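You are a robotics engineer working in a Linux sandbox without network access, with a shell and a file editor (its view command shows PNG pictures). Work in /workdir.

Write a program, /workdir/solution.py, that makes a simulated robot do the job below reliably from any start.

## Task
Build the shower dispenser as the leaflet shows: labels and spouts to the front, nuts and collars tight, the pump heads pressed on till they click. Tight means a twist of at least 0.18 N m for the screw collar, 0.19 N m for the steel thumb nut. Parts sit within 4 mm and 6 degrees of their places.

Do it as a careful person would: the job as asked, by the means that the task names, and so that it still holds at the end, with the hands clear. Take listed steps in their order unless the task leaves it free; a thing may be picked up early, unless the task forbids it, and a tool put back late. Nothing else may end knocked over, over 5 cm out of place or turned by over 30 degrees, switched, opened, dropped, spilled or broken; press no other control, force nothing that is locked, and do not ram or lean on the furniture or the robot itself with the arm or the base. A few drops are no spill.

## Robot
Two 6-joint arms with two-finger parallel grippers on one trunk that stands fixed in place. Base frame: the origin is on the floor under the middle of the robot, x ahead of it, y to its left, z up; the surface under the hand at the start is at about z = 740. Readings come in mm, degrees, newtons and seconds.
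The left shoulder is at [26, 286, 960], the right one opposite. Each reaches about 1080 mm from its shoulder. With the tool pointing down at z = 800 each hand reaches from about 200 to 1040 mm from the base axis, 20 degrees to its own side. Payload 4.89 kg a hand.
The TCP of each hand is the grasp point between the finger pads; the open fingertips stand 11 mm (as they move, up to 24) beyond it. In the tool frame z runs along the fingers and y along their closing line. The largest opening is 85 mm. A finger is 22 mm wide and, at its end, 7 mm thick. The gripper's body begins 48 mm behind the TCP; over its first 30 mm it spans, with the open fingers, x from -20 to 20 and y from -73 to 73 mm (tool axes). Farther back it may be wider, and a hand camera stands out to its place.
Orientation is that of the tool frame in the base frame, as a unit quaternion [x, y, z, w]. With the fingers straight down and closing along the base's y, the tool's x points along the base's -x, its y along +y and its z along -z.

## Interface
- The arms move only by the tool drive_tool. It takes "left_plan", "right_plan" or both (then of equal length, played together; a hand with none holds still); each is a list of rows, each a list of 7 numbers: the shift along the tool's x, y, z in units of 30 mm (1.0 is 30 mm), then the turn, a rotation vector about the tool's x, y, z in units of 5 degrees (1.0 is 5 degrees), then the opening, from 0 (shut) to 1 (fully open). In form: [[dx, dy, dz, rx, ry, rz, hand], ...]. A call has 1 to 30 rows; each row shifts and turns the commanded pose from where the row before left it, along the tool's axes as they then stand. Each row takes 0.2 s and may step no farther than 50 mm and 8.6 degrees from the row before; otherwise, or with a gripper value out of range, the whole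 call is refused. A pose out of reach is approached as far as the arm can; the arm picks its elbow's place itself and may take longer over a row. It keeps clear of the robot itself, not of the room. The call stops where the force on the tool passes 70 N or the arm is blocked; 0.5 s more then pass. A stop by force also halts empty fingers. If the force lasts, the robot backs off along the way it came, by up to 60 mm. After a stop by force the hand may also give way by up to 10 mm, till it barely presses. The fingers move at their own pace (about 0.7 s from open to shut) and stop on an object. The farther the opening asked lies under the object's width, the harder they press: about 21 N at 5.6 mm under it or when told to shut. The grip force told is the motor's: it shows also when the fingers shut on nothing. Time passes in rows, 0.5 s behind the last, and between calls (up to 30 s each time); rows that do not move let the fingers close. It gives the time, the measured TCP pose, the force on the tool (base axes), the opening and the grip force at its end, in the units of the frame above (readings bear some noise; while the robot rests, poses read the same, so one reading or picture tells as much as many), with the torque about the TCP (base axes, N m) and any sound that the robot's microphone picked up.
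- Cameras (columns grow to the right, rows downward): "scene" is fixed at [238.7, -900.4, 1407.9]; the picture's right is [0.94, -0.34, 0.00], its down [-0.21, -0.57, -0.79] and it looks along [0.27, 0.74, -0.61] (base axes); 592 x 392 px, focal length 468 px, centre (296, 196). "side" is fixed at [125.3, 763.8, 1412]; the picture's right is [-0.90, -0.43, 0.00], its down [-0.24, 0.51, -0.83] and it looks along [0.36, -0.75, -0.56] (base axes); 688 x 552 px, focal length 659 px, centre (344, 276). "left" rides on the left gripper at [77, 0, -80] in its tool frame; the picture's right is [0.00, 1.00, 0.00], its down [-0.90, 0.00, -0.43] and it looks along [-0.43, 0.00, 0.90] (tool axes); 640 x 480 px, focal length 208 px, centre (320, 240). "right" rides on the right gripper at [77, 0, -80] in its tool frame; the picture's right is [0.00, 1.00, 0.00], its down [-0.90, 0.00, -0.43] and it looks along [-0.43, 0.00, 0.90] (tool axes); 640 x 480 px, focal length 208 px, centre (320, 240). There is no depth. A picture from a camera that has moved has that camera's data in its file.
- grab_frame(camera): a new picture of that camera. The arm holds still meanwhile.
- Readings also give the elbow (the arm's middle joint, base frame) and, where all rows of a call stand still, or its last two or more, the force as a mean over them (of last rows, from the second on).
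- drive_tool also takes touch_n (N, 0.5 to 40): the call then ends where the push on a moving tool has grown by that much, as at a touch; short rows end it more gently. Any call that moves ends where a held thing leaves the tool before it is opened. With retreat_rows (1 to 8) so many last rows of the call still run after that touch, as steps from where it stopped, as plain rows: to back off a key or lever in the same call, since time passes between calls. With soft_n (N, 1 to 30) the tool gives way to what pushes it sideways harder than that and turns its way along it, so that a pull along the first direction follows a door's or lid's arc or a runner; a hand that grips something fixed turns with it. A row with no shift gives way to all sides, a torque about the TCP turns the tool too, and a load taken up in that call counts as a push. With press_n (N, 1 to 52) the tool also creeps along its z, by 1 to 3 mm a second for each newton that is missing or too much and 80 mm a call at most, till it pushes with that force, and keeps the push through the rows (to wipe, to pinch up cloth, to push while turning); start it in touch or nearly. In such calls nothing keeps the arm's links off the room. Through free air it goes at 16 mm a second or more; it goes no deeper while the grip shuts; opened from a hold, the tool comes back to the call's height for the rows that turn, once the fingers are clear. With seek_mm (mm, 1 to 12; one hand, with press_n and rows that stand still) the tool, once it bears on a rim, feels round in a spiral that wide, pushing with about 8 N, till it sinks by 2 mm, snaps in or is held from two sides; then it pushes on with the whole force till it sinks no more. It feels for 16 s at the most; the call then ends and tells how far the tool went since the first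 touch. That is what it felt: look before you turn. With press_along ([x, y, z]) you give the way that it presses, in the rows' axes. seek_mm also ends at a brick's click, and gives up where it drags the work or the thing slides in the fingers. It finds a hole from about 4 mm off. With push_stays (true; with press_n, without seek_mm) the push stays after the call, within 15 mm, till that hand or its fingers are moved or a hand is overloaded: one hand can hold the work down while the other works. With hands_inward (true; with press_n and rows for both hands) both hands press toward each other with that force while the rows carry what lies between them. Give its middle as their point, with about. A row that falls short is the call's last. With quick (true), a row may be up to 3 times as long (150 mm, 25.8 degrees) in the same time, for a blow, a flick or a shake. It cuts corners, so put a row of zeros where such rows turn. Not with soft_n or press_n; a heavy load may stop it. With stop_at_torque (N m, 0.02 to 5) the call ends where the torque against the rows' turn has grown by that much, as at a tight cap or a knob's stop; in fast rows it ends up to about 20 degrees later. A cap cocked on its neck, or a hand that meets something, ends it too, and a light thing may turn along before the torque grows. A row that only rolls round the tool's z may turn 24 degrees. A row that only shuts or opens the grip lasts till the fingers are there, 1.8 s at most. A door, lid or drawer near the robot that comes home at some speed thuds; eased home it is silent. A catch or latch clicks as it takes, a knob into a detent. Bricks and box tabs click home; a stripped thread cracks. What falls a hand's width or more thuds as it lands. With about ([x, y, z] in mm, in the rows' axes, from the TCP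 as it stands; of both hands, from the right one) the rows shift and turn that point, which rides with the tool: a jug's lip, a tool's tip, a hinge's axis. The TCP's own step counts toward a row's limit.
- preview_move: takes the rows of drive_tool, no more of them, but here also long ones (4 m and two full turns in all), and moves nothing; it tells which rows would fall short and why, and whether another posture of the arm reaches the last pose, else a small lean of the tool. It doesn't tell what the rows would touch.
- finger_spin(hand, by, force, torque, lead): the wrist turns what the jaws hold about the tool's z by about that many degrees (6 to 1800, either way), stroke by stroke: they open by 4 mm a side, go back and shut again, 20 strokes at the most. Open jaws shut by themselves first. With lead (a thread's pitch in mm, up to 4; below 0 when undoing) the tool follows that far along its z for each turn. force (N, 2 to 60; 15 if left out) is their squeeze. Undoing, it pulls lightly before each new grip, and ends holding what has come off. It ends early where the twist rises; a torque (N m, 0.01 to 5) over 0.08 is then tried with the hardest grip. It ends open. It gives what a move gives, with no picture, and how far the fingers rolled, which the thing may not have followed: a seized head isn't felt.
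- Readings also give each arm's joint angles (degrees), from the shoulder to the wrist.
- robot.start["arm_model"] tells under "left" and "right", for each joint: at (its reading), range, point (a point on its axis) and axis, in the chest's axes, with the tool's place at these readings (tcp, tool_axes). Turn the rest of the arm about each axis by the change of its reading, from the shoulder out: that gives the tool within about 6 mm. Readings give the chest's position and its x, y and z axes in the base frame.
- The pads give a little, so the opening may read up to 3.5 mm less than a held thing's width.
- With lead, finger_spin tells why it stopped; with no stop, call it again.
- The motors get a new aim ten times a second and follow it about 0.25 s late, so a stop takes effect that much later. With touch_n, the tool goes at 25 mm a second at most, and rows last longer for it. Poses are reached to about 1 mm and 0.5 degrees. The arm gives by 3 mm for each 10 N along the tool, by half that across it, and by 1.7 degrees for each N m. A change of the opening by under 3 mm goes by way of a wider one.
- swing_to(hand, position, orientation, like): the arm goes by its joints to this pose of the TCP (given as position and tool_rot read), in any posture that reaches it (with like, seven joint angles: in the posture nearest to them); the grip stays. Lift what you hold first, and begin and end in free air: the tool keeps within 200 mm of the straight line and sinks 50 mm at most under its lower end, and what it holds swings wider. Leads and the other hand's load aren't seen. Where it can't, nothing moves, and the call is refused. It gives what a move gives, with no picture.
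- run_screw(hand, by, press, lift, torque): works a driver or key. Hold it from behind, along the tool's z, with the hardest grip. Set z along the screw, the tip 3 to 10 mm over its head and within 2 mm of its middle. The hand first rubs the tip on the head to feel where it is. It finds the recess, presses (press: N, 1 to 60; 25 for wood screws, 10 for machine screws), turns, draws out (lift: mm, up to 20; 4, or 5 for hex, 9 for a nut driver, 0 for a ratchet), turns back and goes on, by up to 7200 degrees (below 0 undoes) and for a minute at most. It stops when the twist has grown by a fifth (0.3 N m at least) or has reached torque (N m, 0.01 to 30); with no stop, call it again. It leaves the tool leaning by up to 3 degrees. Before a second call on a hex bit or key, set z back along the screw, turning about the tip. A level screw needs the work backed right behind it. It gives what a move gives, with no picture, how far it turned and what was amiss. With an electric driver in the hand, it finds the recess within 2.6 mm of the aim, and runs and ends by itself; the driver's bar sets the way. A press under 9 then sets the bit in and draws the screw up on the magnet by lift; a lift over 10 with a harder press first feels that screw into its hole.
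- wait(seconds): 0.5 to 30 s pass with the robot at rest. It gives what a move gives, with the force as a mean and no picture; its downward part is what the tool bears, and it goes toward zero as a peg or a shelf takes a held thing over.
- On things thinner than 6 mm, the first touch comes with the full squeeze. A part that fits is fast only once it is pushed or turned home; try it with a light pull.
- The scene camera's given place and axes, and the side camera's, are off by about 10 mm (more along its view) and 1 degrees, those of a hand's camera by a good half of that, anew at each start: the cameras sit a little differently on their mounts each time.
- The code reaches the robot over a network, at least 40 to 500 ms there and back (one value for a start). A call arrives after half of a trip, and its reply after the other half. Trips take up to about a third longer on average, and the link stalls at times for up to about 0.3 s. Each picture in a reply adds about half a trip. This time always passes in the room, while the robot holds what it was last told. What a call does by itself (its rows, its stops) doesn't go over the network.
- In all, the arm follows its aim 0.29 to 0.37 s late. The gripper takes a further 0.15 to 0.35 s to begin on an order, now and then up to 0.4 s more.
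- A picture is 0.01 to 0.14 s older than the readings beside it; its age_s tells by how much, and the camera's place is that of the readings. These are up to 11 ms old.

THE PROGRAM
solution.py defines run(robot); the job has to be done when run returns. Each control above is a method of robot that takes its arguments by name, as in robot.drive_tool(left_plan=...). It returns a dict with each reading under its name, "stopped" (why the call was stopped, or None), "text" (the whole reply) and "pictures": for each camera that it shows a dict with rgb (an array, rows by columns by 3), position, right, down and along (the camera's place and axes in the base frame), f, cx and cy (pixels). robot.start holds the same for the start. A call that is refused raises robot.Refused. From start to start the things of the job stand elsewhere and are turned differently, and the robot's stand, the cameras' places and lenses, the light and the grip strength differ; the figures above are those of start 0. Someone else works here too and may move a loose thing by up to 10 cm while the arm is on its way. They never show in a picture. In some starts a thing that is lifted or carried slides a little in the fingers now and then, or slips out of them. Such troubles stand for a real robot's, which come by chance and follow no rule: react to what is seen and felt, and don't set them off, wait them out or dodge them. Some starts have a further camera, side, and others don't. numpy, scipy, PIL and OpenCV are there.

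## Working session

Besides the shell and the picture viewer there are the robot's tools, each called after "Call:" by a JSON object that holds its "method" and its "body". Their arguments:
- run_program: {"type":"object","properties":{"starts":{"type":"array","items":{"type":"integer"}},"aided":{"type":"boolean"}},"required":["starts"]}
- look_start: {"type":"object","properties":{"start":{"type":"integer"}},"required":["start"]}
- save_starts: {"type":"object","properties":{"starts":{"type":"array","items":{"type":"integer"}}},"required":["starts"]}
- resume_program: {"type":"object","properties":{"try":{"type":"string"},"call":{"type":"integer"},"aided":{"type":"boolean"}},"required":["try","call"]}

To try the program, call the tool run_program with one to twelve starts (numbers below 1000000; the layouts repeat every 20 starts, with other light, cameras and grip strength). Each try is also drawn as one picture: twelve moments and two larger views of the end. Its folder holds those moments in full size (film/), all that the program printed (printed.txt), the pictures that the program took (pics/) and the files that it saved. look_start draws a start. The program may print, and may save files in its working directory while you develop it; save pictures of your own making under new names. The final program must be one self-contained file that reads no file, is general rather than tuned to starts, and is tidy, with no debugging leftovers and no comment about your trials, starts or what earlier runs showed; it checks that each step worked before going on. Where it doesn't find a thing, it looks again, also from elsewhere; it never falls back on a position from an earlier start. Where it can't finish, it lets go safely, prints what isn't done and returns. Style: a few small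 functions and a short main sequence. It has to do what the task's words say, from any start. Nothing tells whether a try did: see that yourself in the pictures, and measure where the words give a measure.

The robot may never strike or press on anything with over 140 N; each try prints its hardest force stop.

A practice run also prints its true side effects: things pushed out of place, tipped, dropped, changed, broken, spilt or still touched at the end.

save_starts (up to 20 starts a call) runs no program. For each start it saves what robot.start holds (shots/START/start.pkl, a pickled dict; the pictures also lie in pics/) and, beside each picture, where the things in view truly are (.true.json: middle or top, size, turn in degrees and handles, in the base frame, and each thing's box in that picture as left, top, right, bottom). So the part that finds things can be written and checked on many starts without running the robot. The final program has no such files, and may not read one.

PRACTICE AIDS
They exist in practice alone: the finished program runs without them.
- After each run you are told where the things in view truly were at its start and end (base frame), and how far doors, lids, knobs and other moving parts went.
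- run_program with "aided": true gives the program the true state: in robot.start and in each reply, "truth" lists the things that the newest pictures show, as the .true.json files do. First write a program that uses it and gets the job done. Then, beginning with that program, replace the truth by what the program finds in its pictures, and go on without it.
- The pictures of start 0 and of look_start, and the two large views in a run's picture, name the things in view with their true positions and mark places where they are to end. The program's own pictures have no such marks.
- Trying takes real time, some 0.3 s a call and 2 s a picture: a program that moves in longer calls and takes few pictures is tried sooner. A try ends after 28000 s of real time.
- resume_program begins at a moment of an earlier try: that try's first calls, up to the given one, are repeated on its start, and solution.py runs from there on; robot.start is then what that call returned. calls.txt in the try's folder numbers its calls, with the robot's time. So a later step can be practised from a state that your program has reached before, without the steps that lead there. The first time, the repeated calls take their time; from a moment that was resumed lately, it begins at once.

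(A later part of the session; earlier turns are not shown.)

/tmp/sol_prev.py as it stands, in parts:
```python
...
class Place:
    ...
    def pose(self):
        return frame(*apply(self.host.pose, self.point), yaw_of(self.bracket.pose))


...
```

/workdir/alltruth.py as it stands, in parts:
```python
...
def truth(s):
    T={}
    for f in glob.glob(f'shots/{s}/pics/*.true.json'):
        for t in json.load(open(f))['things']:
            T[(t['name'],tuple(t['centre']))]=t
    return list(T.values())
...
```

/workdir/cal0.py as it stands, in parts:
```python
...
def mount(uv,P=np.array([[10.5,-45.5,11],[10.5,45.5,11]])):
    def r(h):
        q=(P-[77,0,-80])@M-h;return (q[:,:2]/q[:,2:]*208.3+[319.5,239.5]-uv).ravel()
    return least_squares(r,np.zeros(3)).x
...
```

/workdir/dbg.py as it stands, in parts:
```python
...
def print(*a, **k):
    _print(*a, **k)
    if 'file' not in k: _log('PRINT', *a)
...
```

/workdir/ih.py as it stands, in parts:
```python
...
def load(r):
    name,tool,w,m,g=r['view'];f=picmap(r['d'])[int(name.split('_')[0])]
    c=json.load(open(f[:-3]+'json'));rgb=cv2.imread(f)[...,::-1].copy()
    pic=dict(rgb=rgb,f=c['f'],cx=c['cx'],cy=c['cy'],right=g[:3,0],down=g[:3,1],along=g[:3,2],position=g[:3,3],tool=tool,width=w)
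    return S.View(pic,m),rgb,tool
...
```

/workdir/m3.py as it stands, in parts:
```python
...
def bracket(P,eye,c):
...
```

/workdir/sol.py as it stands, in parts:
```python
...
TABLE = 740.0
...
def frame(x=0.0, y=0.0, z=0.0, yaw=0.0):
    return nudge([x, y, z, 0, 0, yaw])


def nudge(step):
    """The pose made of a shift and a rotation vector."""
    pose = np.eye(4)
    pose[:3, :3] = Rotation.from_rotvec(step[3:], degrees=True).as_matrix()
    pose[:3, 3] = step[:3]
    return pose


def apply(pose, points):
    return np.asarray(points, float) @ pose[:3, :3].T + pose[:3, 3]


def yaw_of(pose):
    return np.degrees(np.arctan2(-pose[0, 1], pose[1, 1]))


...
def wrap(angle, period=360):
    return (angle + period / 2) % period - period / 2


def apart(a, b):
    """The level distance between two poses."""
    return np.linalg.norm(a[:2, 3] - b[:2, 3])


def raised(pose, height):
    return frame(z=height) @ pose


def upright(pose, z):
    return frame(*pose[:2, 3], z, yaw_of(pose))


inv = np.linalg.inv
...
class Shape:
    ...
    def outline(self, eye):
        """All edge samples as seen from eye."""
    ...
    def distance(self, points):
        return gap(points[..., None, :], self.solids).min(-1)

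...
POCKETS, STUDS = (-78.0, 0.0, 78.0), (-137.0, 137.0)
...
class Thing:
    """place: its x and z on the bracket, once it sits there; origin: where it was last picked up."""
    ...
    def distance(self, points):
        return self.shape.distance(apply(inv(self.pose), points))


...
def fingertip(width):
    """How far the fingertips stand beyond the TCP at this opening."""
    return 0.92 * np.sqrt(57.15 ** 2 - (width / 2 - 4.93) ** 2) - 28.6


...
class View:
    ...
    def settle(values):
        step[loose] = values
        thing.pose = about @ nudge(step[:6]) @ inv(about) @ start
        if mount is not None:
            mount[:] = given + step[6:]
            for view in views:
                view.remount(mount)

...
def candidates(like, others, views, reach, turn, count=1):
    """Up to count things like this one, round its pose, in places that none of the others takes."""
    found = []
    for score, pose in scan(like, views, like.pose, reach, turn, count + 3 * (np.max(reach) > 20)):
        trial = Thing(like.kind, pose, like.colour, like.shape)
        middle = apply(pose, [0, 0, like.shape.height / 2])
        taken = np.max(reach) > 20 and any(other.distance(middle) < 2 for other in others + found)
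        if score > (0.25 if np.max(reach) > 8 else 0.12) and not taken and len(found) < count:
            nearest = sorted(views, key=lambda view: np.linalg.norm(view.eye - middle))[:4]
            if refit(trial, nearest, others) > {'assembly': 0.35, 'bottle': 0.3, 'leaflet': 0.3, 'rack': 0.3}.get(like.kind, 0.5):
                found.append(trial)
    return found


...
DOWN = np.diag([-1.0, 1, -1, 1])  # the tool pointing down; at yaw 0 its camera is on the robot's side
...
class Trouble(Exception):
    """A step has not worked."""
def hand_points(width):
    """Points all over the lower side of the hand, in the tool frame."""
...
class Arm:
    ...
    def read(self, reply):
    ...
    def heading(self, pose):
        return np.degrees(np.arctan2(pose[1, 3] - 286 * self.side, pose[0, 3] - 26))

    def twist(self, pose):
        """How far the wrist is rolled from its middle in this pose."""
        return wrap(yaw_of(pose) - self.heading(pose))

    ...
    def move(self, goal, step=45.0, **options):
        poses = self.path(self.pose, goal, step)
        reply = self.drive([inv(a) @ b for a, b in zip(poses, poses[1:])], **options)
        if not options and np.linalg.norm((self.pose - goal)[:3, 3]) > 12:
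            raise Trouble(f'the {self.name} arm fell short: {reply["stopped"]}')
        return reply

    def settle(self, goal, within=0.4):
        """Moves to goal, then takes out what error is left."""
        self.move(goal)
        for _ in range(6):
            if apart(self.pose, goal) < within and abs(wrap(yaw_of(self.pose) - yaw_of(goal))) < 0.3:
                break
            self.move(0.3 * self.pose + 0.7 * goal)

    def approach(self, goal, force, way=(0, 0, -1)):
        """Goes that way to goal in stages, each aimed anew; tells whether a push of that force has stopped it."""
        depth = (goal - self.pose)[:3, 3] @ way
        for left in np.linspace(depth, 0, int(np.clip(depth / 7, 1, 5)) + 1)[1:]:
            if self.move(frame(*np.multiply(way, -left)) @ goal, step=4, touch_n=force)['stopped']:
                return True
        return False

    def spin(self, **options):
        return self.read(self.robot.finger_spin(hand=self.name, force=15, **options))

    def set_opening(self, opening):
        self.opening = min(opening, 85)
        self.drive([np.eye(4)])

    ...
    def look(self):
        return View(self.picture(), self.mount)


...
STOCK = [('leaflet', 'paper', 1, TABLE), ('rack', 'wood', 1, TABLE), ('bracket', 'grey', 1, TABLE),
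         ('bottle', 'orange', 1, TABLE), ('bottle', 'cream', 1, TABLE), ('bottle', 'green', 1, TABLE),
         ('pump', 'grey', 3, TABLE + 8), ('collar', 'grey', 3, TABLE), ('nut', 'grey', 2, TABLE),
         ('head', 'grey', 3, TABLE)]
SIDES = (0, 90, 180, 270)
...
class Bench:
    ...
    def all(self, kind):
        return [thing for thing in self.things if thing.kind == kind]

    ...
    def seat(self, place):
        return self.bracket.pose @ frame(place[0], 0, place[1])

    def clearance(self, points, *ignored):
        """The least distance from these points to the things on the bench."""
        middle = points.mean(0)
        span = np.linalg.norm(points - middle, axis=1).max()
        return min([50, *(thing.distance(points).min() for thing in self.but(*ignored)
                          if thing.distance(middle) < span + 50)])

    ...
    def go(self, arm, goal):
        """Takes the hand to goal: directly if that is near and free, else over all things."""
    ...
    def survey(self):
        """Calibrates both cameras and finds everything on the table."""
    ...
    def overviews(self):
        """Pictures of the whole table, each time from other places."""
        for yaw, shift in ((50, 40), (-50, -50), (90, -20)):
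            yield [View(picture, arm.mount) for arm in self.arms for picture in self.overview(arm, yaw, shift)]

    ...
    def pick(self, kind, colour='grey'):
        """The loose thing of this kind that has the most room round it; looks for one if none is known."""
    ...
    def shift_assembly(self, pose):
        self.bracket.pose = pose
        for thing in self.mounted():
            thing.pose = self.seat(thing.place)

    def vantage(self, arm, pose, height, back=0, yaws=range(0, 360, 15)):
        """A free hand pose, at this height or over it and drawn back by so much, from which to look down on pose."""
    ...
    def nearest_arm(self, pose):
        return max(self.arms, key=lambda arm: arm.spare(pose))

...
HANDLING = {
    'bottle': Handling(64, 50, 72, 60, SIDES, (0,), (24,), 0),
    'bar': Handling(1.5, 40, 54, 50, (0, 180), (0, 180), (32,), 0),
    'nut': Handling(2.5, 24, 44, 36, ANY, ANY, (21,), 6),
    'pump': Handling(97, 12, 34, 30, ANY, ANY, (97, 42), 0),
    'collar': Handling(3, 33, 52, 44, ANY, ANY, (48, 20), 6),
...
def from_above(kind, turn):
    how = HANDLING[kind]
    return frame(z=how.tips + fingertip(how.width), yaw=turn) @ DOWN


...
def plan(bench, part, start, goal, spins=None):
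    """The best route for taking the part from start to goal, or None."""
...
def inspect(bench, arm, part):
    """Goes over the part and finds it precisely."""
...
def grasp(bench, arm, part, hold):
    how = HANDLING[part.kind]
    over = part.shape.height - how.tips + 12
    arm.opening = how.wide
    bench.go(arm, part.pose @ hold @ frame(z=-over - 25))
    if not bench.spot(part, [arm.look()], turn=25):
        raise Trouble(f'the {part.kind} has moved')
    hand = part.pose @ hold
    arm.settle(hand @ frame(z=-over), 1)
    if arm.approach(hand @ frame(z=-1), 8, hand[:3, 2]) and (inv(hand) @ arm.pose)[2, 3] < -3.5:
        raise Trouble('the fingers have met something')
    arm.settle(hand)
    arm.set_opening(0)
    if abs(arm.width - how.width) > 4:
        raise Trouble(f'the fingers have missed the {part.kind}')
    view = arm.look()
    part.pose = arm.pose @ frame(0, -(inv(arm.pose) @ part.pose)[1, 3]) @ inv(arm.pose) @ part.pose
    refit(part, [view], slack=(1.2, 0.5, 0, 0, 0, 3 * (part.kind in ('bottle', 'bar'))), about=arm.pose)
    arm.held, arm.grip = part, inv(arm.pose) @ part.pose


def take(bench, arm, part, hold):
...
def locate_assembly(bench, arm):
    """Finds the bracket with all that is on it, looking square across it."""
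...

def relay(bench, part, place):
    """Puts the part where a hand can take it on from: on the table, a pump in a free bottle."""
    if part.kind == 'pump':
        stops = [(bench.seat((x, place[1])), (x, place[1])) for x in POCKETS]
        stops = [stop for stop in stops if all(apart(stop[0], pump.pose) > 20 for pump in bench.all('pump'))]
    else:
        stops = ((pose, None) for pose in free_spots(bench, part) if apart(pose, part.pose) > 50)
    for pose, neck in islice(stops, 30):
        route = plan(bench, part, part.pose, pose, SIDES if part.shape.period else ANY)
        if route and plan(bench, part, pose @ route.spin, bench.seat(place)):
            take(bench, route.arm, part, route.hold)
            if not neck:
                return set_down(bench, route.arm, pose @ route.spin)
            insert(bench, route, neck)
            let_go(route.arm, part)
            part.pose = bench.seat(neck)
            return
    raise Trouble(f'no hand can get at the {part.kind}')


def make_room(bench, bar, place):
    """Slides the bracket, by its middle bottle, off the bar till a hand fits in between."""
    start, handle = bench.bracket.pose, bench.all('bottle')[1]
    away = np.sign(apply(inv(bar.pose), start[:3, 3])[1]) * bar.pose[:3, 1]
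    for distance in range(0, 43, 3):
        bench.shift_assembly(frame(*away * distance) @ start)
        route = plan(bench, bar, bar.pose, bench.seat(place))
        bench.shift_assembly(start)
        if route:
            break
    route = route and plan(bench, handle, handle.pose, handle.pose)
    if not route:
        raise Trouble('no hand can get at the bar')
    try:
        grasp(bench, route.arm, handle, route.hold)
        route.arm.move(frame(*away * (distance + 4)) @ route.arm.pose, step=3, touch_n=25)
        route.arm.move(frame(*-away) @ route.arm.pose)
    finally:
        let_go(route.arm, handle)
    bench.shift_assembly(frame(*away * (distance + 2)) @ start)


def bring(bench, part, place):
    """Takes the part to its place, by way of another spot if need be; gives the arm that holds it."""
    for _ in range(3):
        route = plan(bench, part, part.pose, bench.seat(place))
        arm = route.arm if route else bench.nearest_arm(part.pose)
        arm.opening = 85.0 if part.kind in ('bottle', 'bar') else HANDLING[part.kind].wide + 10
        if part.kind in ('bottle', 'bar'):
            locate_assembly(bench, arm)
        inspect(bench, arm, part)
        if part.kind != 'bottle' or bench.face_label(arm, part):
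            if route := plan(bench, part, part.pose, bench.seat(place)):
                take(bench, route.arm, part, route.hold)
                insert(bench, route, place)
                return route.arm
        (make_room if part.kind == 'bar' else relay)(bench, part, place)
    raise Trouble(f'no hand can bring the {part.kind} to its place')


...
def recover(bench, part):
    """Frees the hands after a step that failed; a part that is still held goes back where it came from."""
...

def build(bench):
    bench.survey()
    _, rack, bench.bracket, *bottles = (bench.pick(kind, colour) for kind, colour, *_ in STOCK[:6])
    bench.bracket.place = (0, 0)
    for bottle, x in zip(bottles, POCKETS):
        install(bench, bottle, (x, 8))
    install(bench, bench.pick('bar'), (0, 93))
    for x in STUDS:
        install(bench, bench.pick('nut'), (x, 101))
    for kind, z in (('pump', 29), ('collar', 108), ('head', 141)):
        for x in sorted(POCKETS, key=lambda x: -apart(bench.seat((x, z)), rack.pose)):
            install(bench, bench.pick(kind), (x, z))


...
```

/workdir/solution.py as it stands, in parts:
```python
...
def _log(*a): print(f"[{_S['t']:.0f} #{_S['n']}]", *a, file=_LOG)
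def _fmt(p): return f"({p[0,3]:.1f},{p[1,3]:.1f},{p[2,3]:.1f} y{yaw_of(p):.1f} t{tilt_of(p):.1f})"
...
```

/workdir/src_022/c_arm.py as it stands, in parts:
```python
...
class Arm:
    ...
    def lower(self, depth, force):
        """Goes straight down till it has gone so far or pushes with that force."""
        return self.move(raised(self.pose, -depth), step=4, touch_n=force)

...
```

View /workdir/v/a.png

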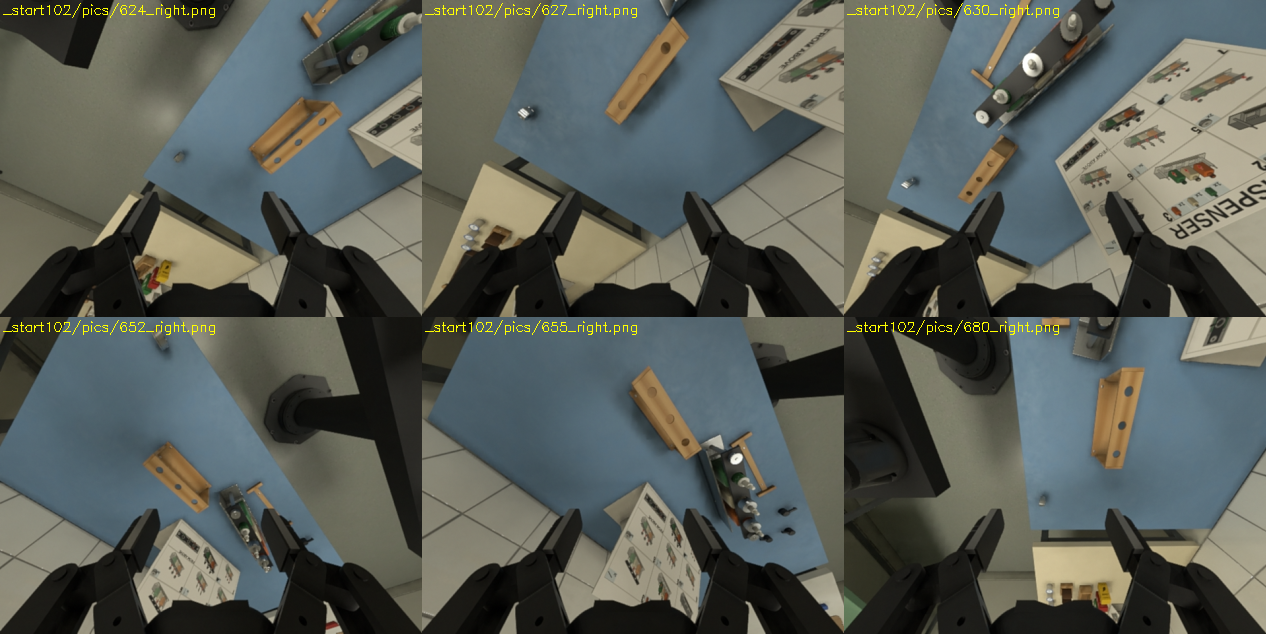

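```bash
cd /workdir && cat alltruth.py | head -20; ls shots | tr '\n' ' '; ls shots/5 shots/5/pics; python -c "
import json;t=json.load(open('shots/5/pics/000_scene.true.json'));print(json.dumps(t)[:1500])"; grep finger_spin runs/023_start108/log.txt | cut -c100-400
```

```text
import json,glob,pickle
def truth(s):
    T={}
    for f in glob.glob(f'shots/{s}/pics/*.true.json'):
        for t in json.load(open(f))['things']:
            T[(t['name'],tuple(t['centre']))]=t
    return list(T.values())
if __name__=='__main__':
  for s in range(20):
    st=pickle.load(open(f'shots/{s}/start.pkl','rb'))
    print('---',s,list(st['pictures']),st['left_position'],st['right_position'],st['chest position'], [round(p['f']) for p in st['pictures'].values()])
    for t in sorted(truth(s),key=lambda t:t['name']):
        print('   ',t['name'],t['centre'],t['size'],t['yaw'],t['foot_top_z'])
0 1 10 11 12 13 14 15 16 17 18 19 2 3 4 5 6 7 8 9 shots/5:
pics
start.pkl

shots/5/pics:
000_left.json
000_left.png
000_left.true.json
000_right.json
000_right.png
000_right.true.json
000_scene.json
000_scene.png
000_scene.true.json
000_side.json
000_side.png
000_side.true.json
{"time_s": 0.0, "things": [{"name": "dispenser bracket", "centre": [631.0, 147.0, 799.0], "size": [316.0, 68.0, 118.0], "yaw": 90.0, "tilt": 0, "foot_top_z": [740.0, 857.0], "box": [198, 142, 338, 232]}, {"name": "orange shampoo bottle", "centre": [754.0, 522.0, 796.0], "size": [50.0, 50.0, 113.0], "yaw": -159.0, "tilt": 0, "foot_top_z": [740.0, 853.0], "box": [146, 81, 175, 124]}, {"name": "pump", "centre": [699.0, -140.0, 809.0], "size": [24.0, 24.0, 122.0], "yaw": -90.0, "tilt": 0, "foot_top_z": [748.0, 870.0], "box": [397, 181, 411, 218]}, {"name": "cream conditioner bottle", "centre": [737.0, 180.0, 796.0], "size": [50.0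, 50.0, 113.0], "yaw": 177.0, "tilt": 0, "foot_top_z": [740.0, 853.0], "box": [261, 126, 289, 172]}, {"name": "pump", "centre": [699.0, -200.0, 809.0], "size": [24.0, 24.0, 122.0], "yaw": -90.0, "tilt": 0, "foot_top_z": [748.0, 870.0], "box": [423, 191, 440, 228]}, {"name": "green body wash bottle", "centre": [939.0, 285.0, 796.0], "size": [50.0, 50.0, 113.0], "yaw": -1.0, "tilt": 0, "foot_top_z": [740.0, 853.0], "box": [262, 65, 287, 109]}, {"name": "pump", "centre": [699.0, -260.0, 809.0], "size": [24.0, 24.0, 122.0], "yaw": -90.0, "tilt": 0, "foot_top_z": [748.0, 870.0], "box": [451, 201, 470, 238]}, {"name": "lock bar", "centre": [564.0, 100.0, 756.0], "size": [306.0, 40.0, 8.0], "yaw": -90.0, "tilt": 0, "foot_top_z": [752.0, 760.0], "box": [208, 192, 342, 256]}, {"name": "screw collar", "centre": [552.0, -114.0, 749.0], "size": [33.0, 33.0, 18.0], "y
58.9, 148.2, 871.3] F [0.2, 0.6, 1.2] w 35.6 fingers rolled: 1060.0 | strokes: 7
58.9, 148.0, 869.1] F [0.9, -0.2, -0.2] w 35.6 fingers rolled: 900.0 | strokes: 6
[658.5, 148.1, 868.8] F [0.2, -0.3, 1.0] w 35.6 fingers rolled: 237.0 | strokes: 4 | stopped: the twist at the wrist rose to the torque asked for
692.6, -123.7, 871.8] F [0.5, 0.9, 0.1] w 35.3 fingers rolled: 1040.0 | strokes: 7
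692.6, -123.8, 870.5] F [-0.5, -0.5, -1.1] w 35.3 fingers rolled: 900.0 | strokes: 6
, 'lead': 1} [691.8, -124.1, 870.8] F [0.4, 0.2, 1.6] w 35.3 fingers rolled: 247.0 | strokes: 4 | stopped: the twist at the wrist rose to the torque asked for
} [666.8, 88.8, 874.2] F [-1.4, 0.6, 0.2] w 49.1 fingers rolled: 764.0 | strokes: 7 | stopped: the twist at the wrist rose to the torque asked for
 [676.0, 11.4, 873.9] F [0.0, -0.2, -1.0] w 48.5 fingers rolled: 739.0 | strokes: 7 | stopped: the twist at the wrist rose to the torque asked for
```

```bash
cd /workdir && cat > lay.py <<'E'
# offline benches from the true layouts
import pickle,numpy as np,sol as S
from sol import *
from alltruth import truth
def kind_of(n): return [k for k in ('bracket','bottle','bar','nut','collar','head','pump','leaflet','') if k in n][0]
def thing_of(t):
    k=kind_of(t['name'])
    if not k or k=='leaflet': return None
    col=[c for c in ('orange','cream','green','') if c in t['name']][0] or 'grey'
    return Thing(k,frame(*t['centre'][:2],t['foot_top_z'][0],t['yaw'])@frame(0,{'head':11.7,'bracket':-2}.get(k,0)),col)
class R: pass
def bench_of(s):
    r=R();r.start=pickle.load(open(f'shots/{s}/start.pkl','rb'));b=Bench(r)
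    for t in map(thing_of,truth(s)):
        if t and not any(o.kind==t.kind and apart(o.pose,t.pose)<5 for o in b.things): b.things.append(t)
    b.things.sort(key=lambda t:(['orange','cream','green','grey'].index(t.colour)))
    p=np.mean([t.pose for t in b.all('pump')],0);b.things+=[Thing('rack',frame(*p[:2,3],740,-90),'wood'),Thing('rest',upright(b.all('bar')[0].pose,740))]
    b.bracket=b.all('bracket')[0];b.bracket.place=(0,0)
    return b
if __name__=='__main__':
  for s in range(20):
    b=bench_of(s);bar=b.all('bar')[0];start=b.bracket.pose
    pts=apply(bar.pose@from_above('bar',0),hand_points(54));pts=np.vstack([pts,apply(bar.pose@from_above('bar',180),hand_points(54))])
    def free(pose): return min(Thing(k,pose@frame(x,0,z)).distance(pts).min() for k,x,z in [('bracket',0,0),*(('bottle',x,8) for x in POCKETS)])
    away=np.sign(apply(inv(bar.pose),start[:3,3])[1])*bar.pose[:3,1]
    d=next(d for d in range(0,100,2) if free(frame(*away*d)@start)>4)
    ol=b.bracket.shape.outline([1e3,0,0])[:,0]
    print(s,len(b.things),'bar',bar.pose[:2,3],'bracket',start[:2,3].round(),round(yaw_of(start)),'free %.1f'%free(start),'shift',d,'room before %.0f after %.0f'%(b.clearance(apply(start,ol),b.bracket),b.clearance(apply(frame(*away*d)@start,ol),b.bracket)))
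E
python lay.py
```

```text
0 18 bar [ 464. -100.] bracket [572. -76.] -100 free 5.3 shift 0 room before 27 after 27
1 18 bar [514.  50.] bracket [625.  47.] 104 free 7.5 shift 0 room before 22 after 22
2 18 bar [511. -49.] bracket [614. -61.] -102 free 2.6 shift 2 room before 18 after 20
3 18 bar [ 514. -100.] bracket [618. -44.] -83 free 13.4 shift 0 room before 40 after 40
4 18 bar [ 464. -100.] bracket [ 641. -144.] 81 free 75.7 shift 0 room before 1 after 1
5 18 bar [564. 100.] bracket [633. 147.] 90 free -11.6 shift 34 room before 16 after 12
6 18 bar [ 564. -100.] bracket [720.   4.] 87 free 48.1 shift 0 room before 50 after 50
7 18 bar [514.  50.] bracket [630.  12.] -94 free 19.1 shift 0 room before 5 after 5
8 18 bar [465.  49.] bracket [676.  12.] -83 free 105.2 shift 0 room before 33 after 33
9 18 bar [514.   0.] bracket [606. -40.] -87 free -6.3 shift 14 room before 5 after 5
10 18 bar [464. 100.] bracket [685. -61.] -88 free 126.8 shift 0 room before 28 after 28
11 18 bar [614.   0.] bracket [790.  58.] 84 free 64.5 shift 0 room before 50 after 50
12 18 bar [514. -50.] bracket [671. -38.] -60 free 44.6 shift 0 room before 33 after 33
13 18 bar [414. -50.] bracket [508. -34.] -83 free -2.4 shift 10 room before 25 after 35
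14 18 bar [414.  50.] bracket [558.  17.] -90 free 46.0 shift 0 room before 12 after 12
15 18 bar [464.   0.] bracket [589. -43.] 96 free 19.5 shift 0 room before 0 after 0
16 18 bar [564.  50.] bracket [679.  16.] -76 free 2.6 shift 2 room before 10 after 10
17 18 bar [464.  50.] bracket [658.  70.] 85 free 85.6 shift 0 room before 34 after 34
18 18 bar [414.  50.] bracket [528.  54.] 88 free 14.9 shift 0 room before 48 after 48
19 18 bar [514.   0.] bracket [629. -35.] -91 free 17.3 shift 0 room before 10 after 10
```

```bash
cd /workdir && python - <<'E'
p='/workdir/src/e_handling.py';s=open(p).read()
a=s.index('def make_room');b=s.index('def bring(')
s=s[:a]+s[b:]
s=s.replace("        (make_room if part.kind == 'bar' else relay)(bench, part, place)\n","        relay(bench, part, place)\n")
s=s.replace("""    if arm.approach(hand @ frame(z=-1), 8, hand[:3, 2]) and (inv(hand) @ arm.pose)[2, 3] < -3.5:
        raise Trouble('the fingers have met something')
    arm.settle(hand)
""","""    arm.move(hand @ frame(z=-1), step=5, touch_n=8)
    if (inv(hand) @ arm.pose)[2, 3] < -4.5:
        raise Trouble('the fingers have met something')
    arm.settle(hand, 0.8)
""")
open(p,'w').write(s)
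p='/workdir/src/c_arm.py';s=open(p).read()
a=s.index('    def approach(');b=s.index('    def spin(')
s=s[:a]+'''    def lower(self, goal, force):
        """Goes down to goal in stages, each aimed anew, till a push of that force stops it."""
        depth = self.pose[2, 3] - goal[2, 3]
        for height in np.linspace(depth, 0, int(np.clip(depth / 9, 1, 4)) + 1)[1:]:
            if self.move(raised(goal, height), step=4, touch_n=force)['stopped']:
                break

'''+s[b:]
s=s.replace("abs(wrap(yaw_of(self.pose) - yaw_of(goal))) < 0.3:","abs(wrap(yaw_of(self.pose) - yaw_of(goal))) < 0.8 * within:")
open(p,'w').write(s)
p='/workdir/src/f_job.py';s=open(p).read()
s=s.replace("def build(bench):",'''def make_room(bench, bar):
    """Pushes the empty bracket off the bar, from inside its middle pocket, till a hand will fit between the two."""
    hand = apply(bar.pose @ from_above('bar', 0), hand_points(HANDLING['bar'].wide))
    filled = [('bracket', frame()), *(('bottle', frame(x, 0, 8)) for x in POCKETS)]
    arm = bench.nearest_arm(bench.bracket.pose)
    for _ in range(3):
        locate_assembly(bench, arm)
        start = bench.bracket.pose
        away = -np.sign(apply(inv(start), bar.pose[:3, 3])[1])
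        distance = next((y for y in range(50) if all(
            Thing(kind, start @ frame(0, y * away) @ place).distance(hand).min() > 2.5 for kind, place in filled)), 50)
        if distance < 2:
            return
        inside = min((start @ frame(z=14 + fingertip(15), yaw=yaw) @ DOWN for yaw in (90, -90)), key=lambda pose: abs(arm.twist(pose)))
        arm.opening = 15
        bench.go(arm, raised(inside, 40))
        arm.lower(inside, 8)
        for push in (distance + 18, distance + 14):
            arm.move(frame(*start[:3, 1] * away * push) @ inside, step=4, touch_n=20)
        arm.opening = 15
        arm.move(raised(arm.pose, 80))
        arm.opening = 85
        bench.shift_assembly(start @ frame(0, away * (distance + 3)))


def build(bench):''').replace("        arm.opening = 15\n        arm.move(raised(arm.pose, 80))","        arm.move(raised(arm.pose, 80))")
s=s.replace("    bench.bracket.place = (0, 0)\n","    bench.bracket.place = (0, 0)\n    make_room(bench, bench.pick('bar'))\n")
open(p,'w').write(s)
p='/workdir/src/b_vision.py';s=open(p).read()
s=s.replace("score > (0.25 if np.max(reach) > 8 else 0.12)","score > (0.2 if np.max(reach) > 20 else 0.12)")
s=s.replace("{'assembly': 0.35, 'bottle': 0.3, 'leaflet': 0.3, 'rack': 0.3}.get(like.kind, 0.5)","(0.4 if like.colour == 'grey' else 0.3)")
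open(p,'w').write(s)
E
sed -i 's/arm\.approach(/arm.lower(/' src/*.py; grep -n "approach" src/*.py
cat > x2.py <<'E'

# ======== experiment: drop parts on purpose and photograph them
def circle(bench, arm, pose, z=900):
    views = []
    for turn in (0, 110, -110):
        bench.go(arm, bench.vantage(arm, pose, z, 0, arm.heading(pose) + turn + np.array([0, 15, -15])))
        views.append(arm.look())
    return views
def build(bench):
    bench.survey()
    _, rack, bench.bracket, *bottles = (bench.pick(kind, colour) for kind, colour, *_ in STOCK[:6])
    bench.bracket.place = (0, 0)
    make_room(bench, bench.pick('bar'))
    rng = np.random.default_rng(int(abs(bench.arms[0].mount[0]) * 1e4)); D = []
    def vw(views): return [(v.n, v.tool, v.width, v.mount_, v.given) for v in views]
    def kind_of(n): return [k for k in ('bracket','bottle','bar','nut','collar','head','pump','leaflet','') if k in n][0]
    def state(): return [(o.kind, o.pose, o.colour, o.place) for o in bench.things]
    order = rng.permutation(3)
    for kind, k in (('bottle', 0), ('pump', 0), ('collar', 0), ('head', 0), ('nut', 0), ('bottle', 1), ('collar', 1), ('head', 1)):
        try:
            part = bottles[order[k]] if kind == 'bottle' else bench.pick(kind)
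            place = (POCKETS[order[k]], {'bottle': 8, 'pump': 29, 'collar': 108, 'head': 141, 'nut': 101}[kind])
            arm = bench.nearest_arm(part.pose); arm.opening = 85
            inspect(bench, arm, part)
            route = plan(bench, part, part.pose, bench.seat(place), SIDES)
            if not route: continue
            arm = route.arm
            before = bench.robot.grab_frame(camera='scene')['truth']
            take(bench, arm, part, route.hold)
            goal = raised(bench.seat(place) @ route.spin @ route.hold, HANDLING[kind].stops[0] + 25)
            f = rng.uniform(0.1, 0.95); z = max(goal[2, 3], TABLE + 150 + (arm.pose[2, 3] - part.pose[2, 3]))
            mid = frame(*(arm.pose[:2, 3] * (1 - f) + goal[:2, 3] * f), z, yaw_of(arm.pose)) @ DOWN
            lean = rng.choice([0, 15, 35, 50]) if kind == 'bottle' else rng.choice([0, 45, 60, 75]) * (kind != 'pump')
            bench.go(arm, mid)
            if lean: arm.move(mid @ nudge([0, 0, 0, 0, lean, 0]))
            arm.held = None; arm.opening = HANDLING[kind].wide
            arm.move(frame(*rng.uniform(-30, 30, 2)) @ arm.pose); arm.set_opening(85)
            bench.things.remove(part)
            views = circle(bench, arm, part.pose)
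            after = bench.robot.grab_frame(camera='scene')['truth']
            moved = [t for t in after if kind_of(t['name']) == kind and all(np.linalg.norm(np.subtract(t['centre'], b['centre'])) > 4 for b in before if b['name'] == t['name'])]
            _log('DROP', kind, lean, _fmt(part.pose), moved)
            rec = dict(kind=kind, colour=part.colour, drop=part.pose, views=vw(views), things=state(), truth=moved, all=after)
            if moved and moved[0]['centre'][2] > 700:
                at = frame(*moved[0]['centre']); arm = bench.nearest_arm(at); arm.opening = 85
                rec['near'] = vw(circle(bench, arm, at)); rec['all2'] = _S['truth']
            D.append(rec); _pk.dump(D, open('drops.pkl', 'wb'))
        except Trouble as t:
            print(t); recover(bench, part)
    D.append(dict(kind='all', views=vw(next(bench.overviews())), things=state(), all=bench.robot.grab_frame(camera='scene')['truth']))
    _pk.dump(D, open('drops.pkl', 'wb'))
E
./build.sh; cat x2.py >> solution.py; python -c "
import sol,numpy as np
print(sol.apply(sol.DOWN@sol.nudge([0,0,0,0,45,0]),[77,0,-80]))"
```

```text
[  2.12132034   0.         111.01576465]
```

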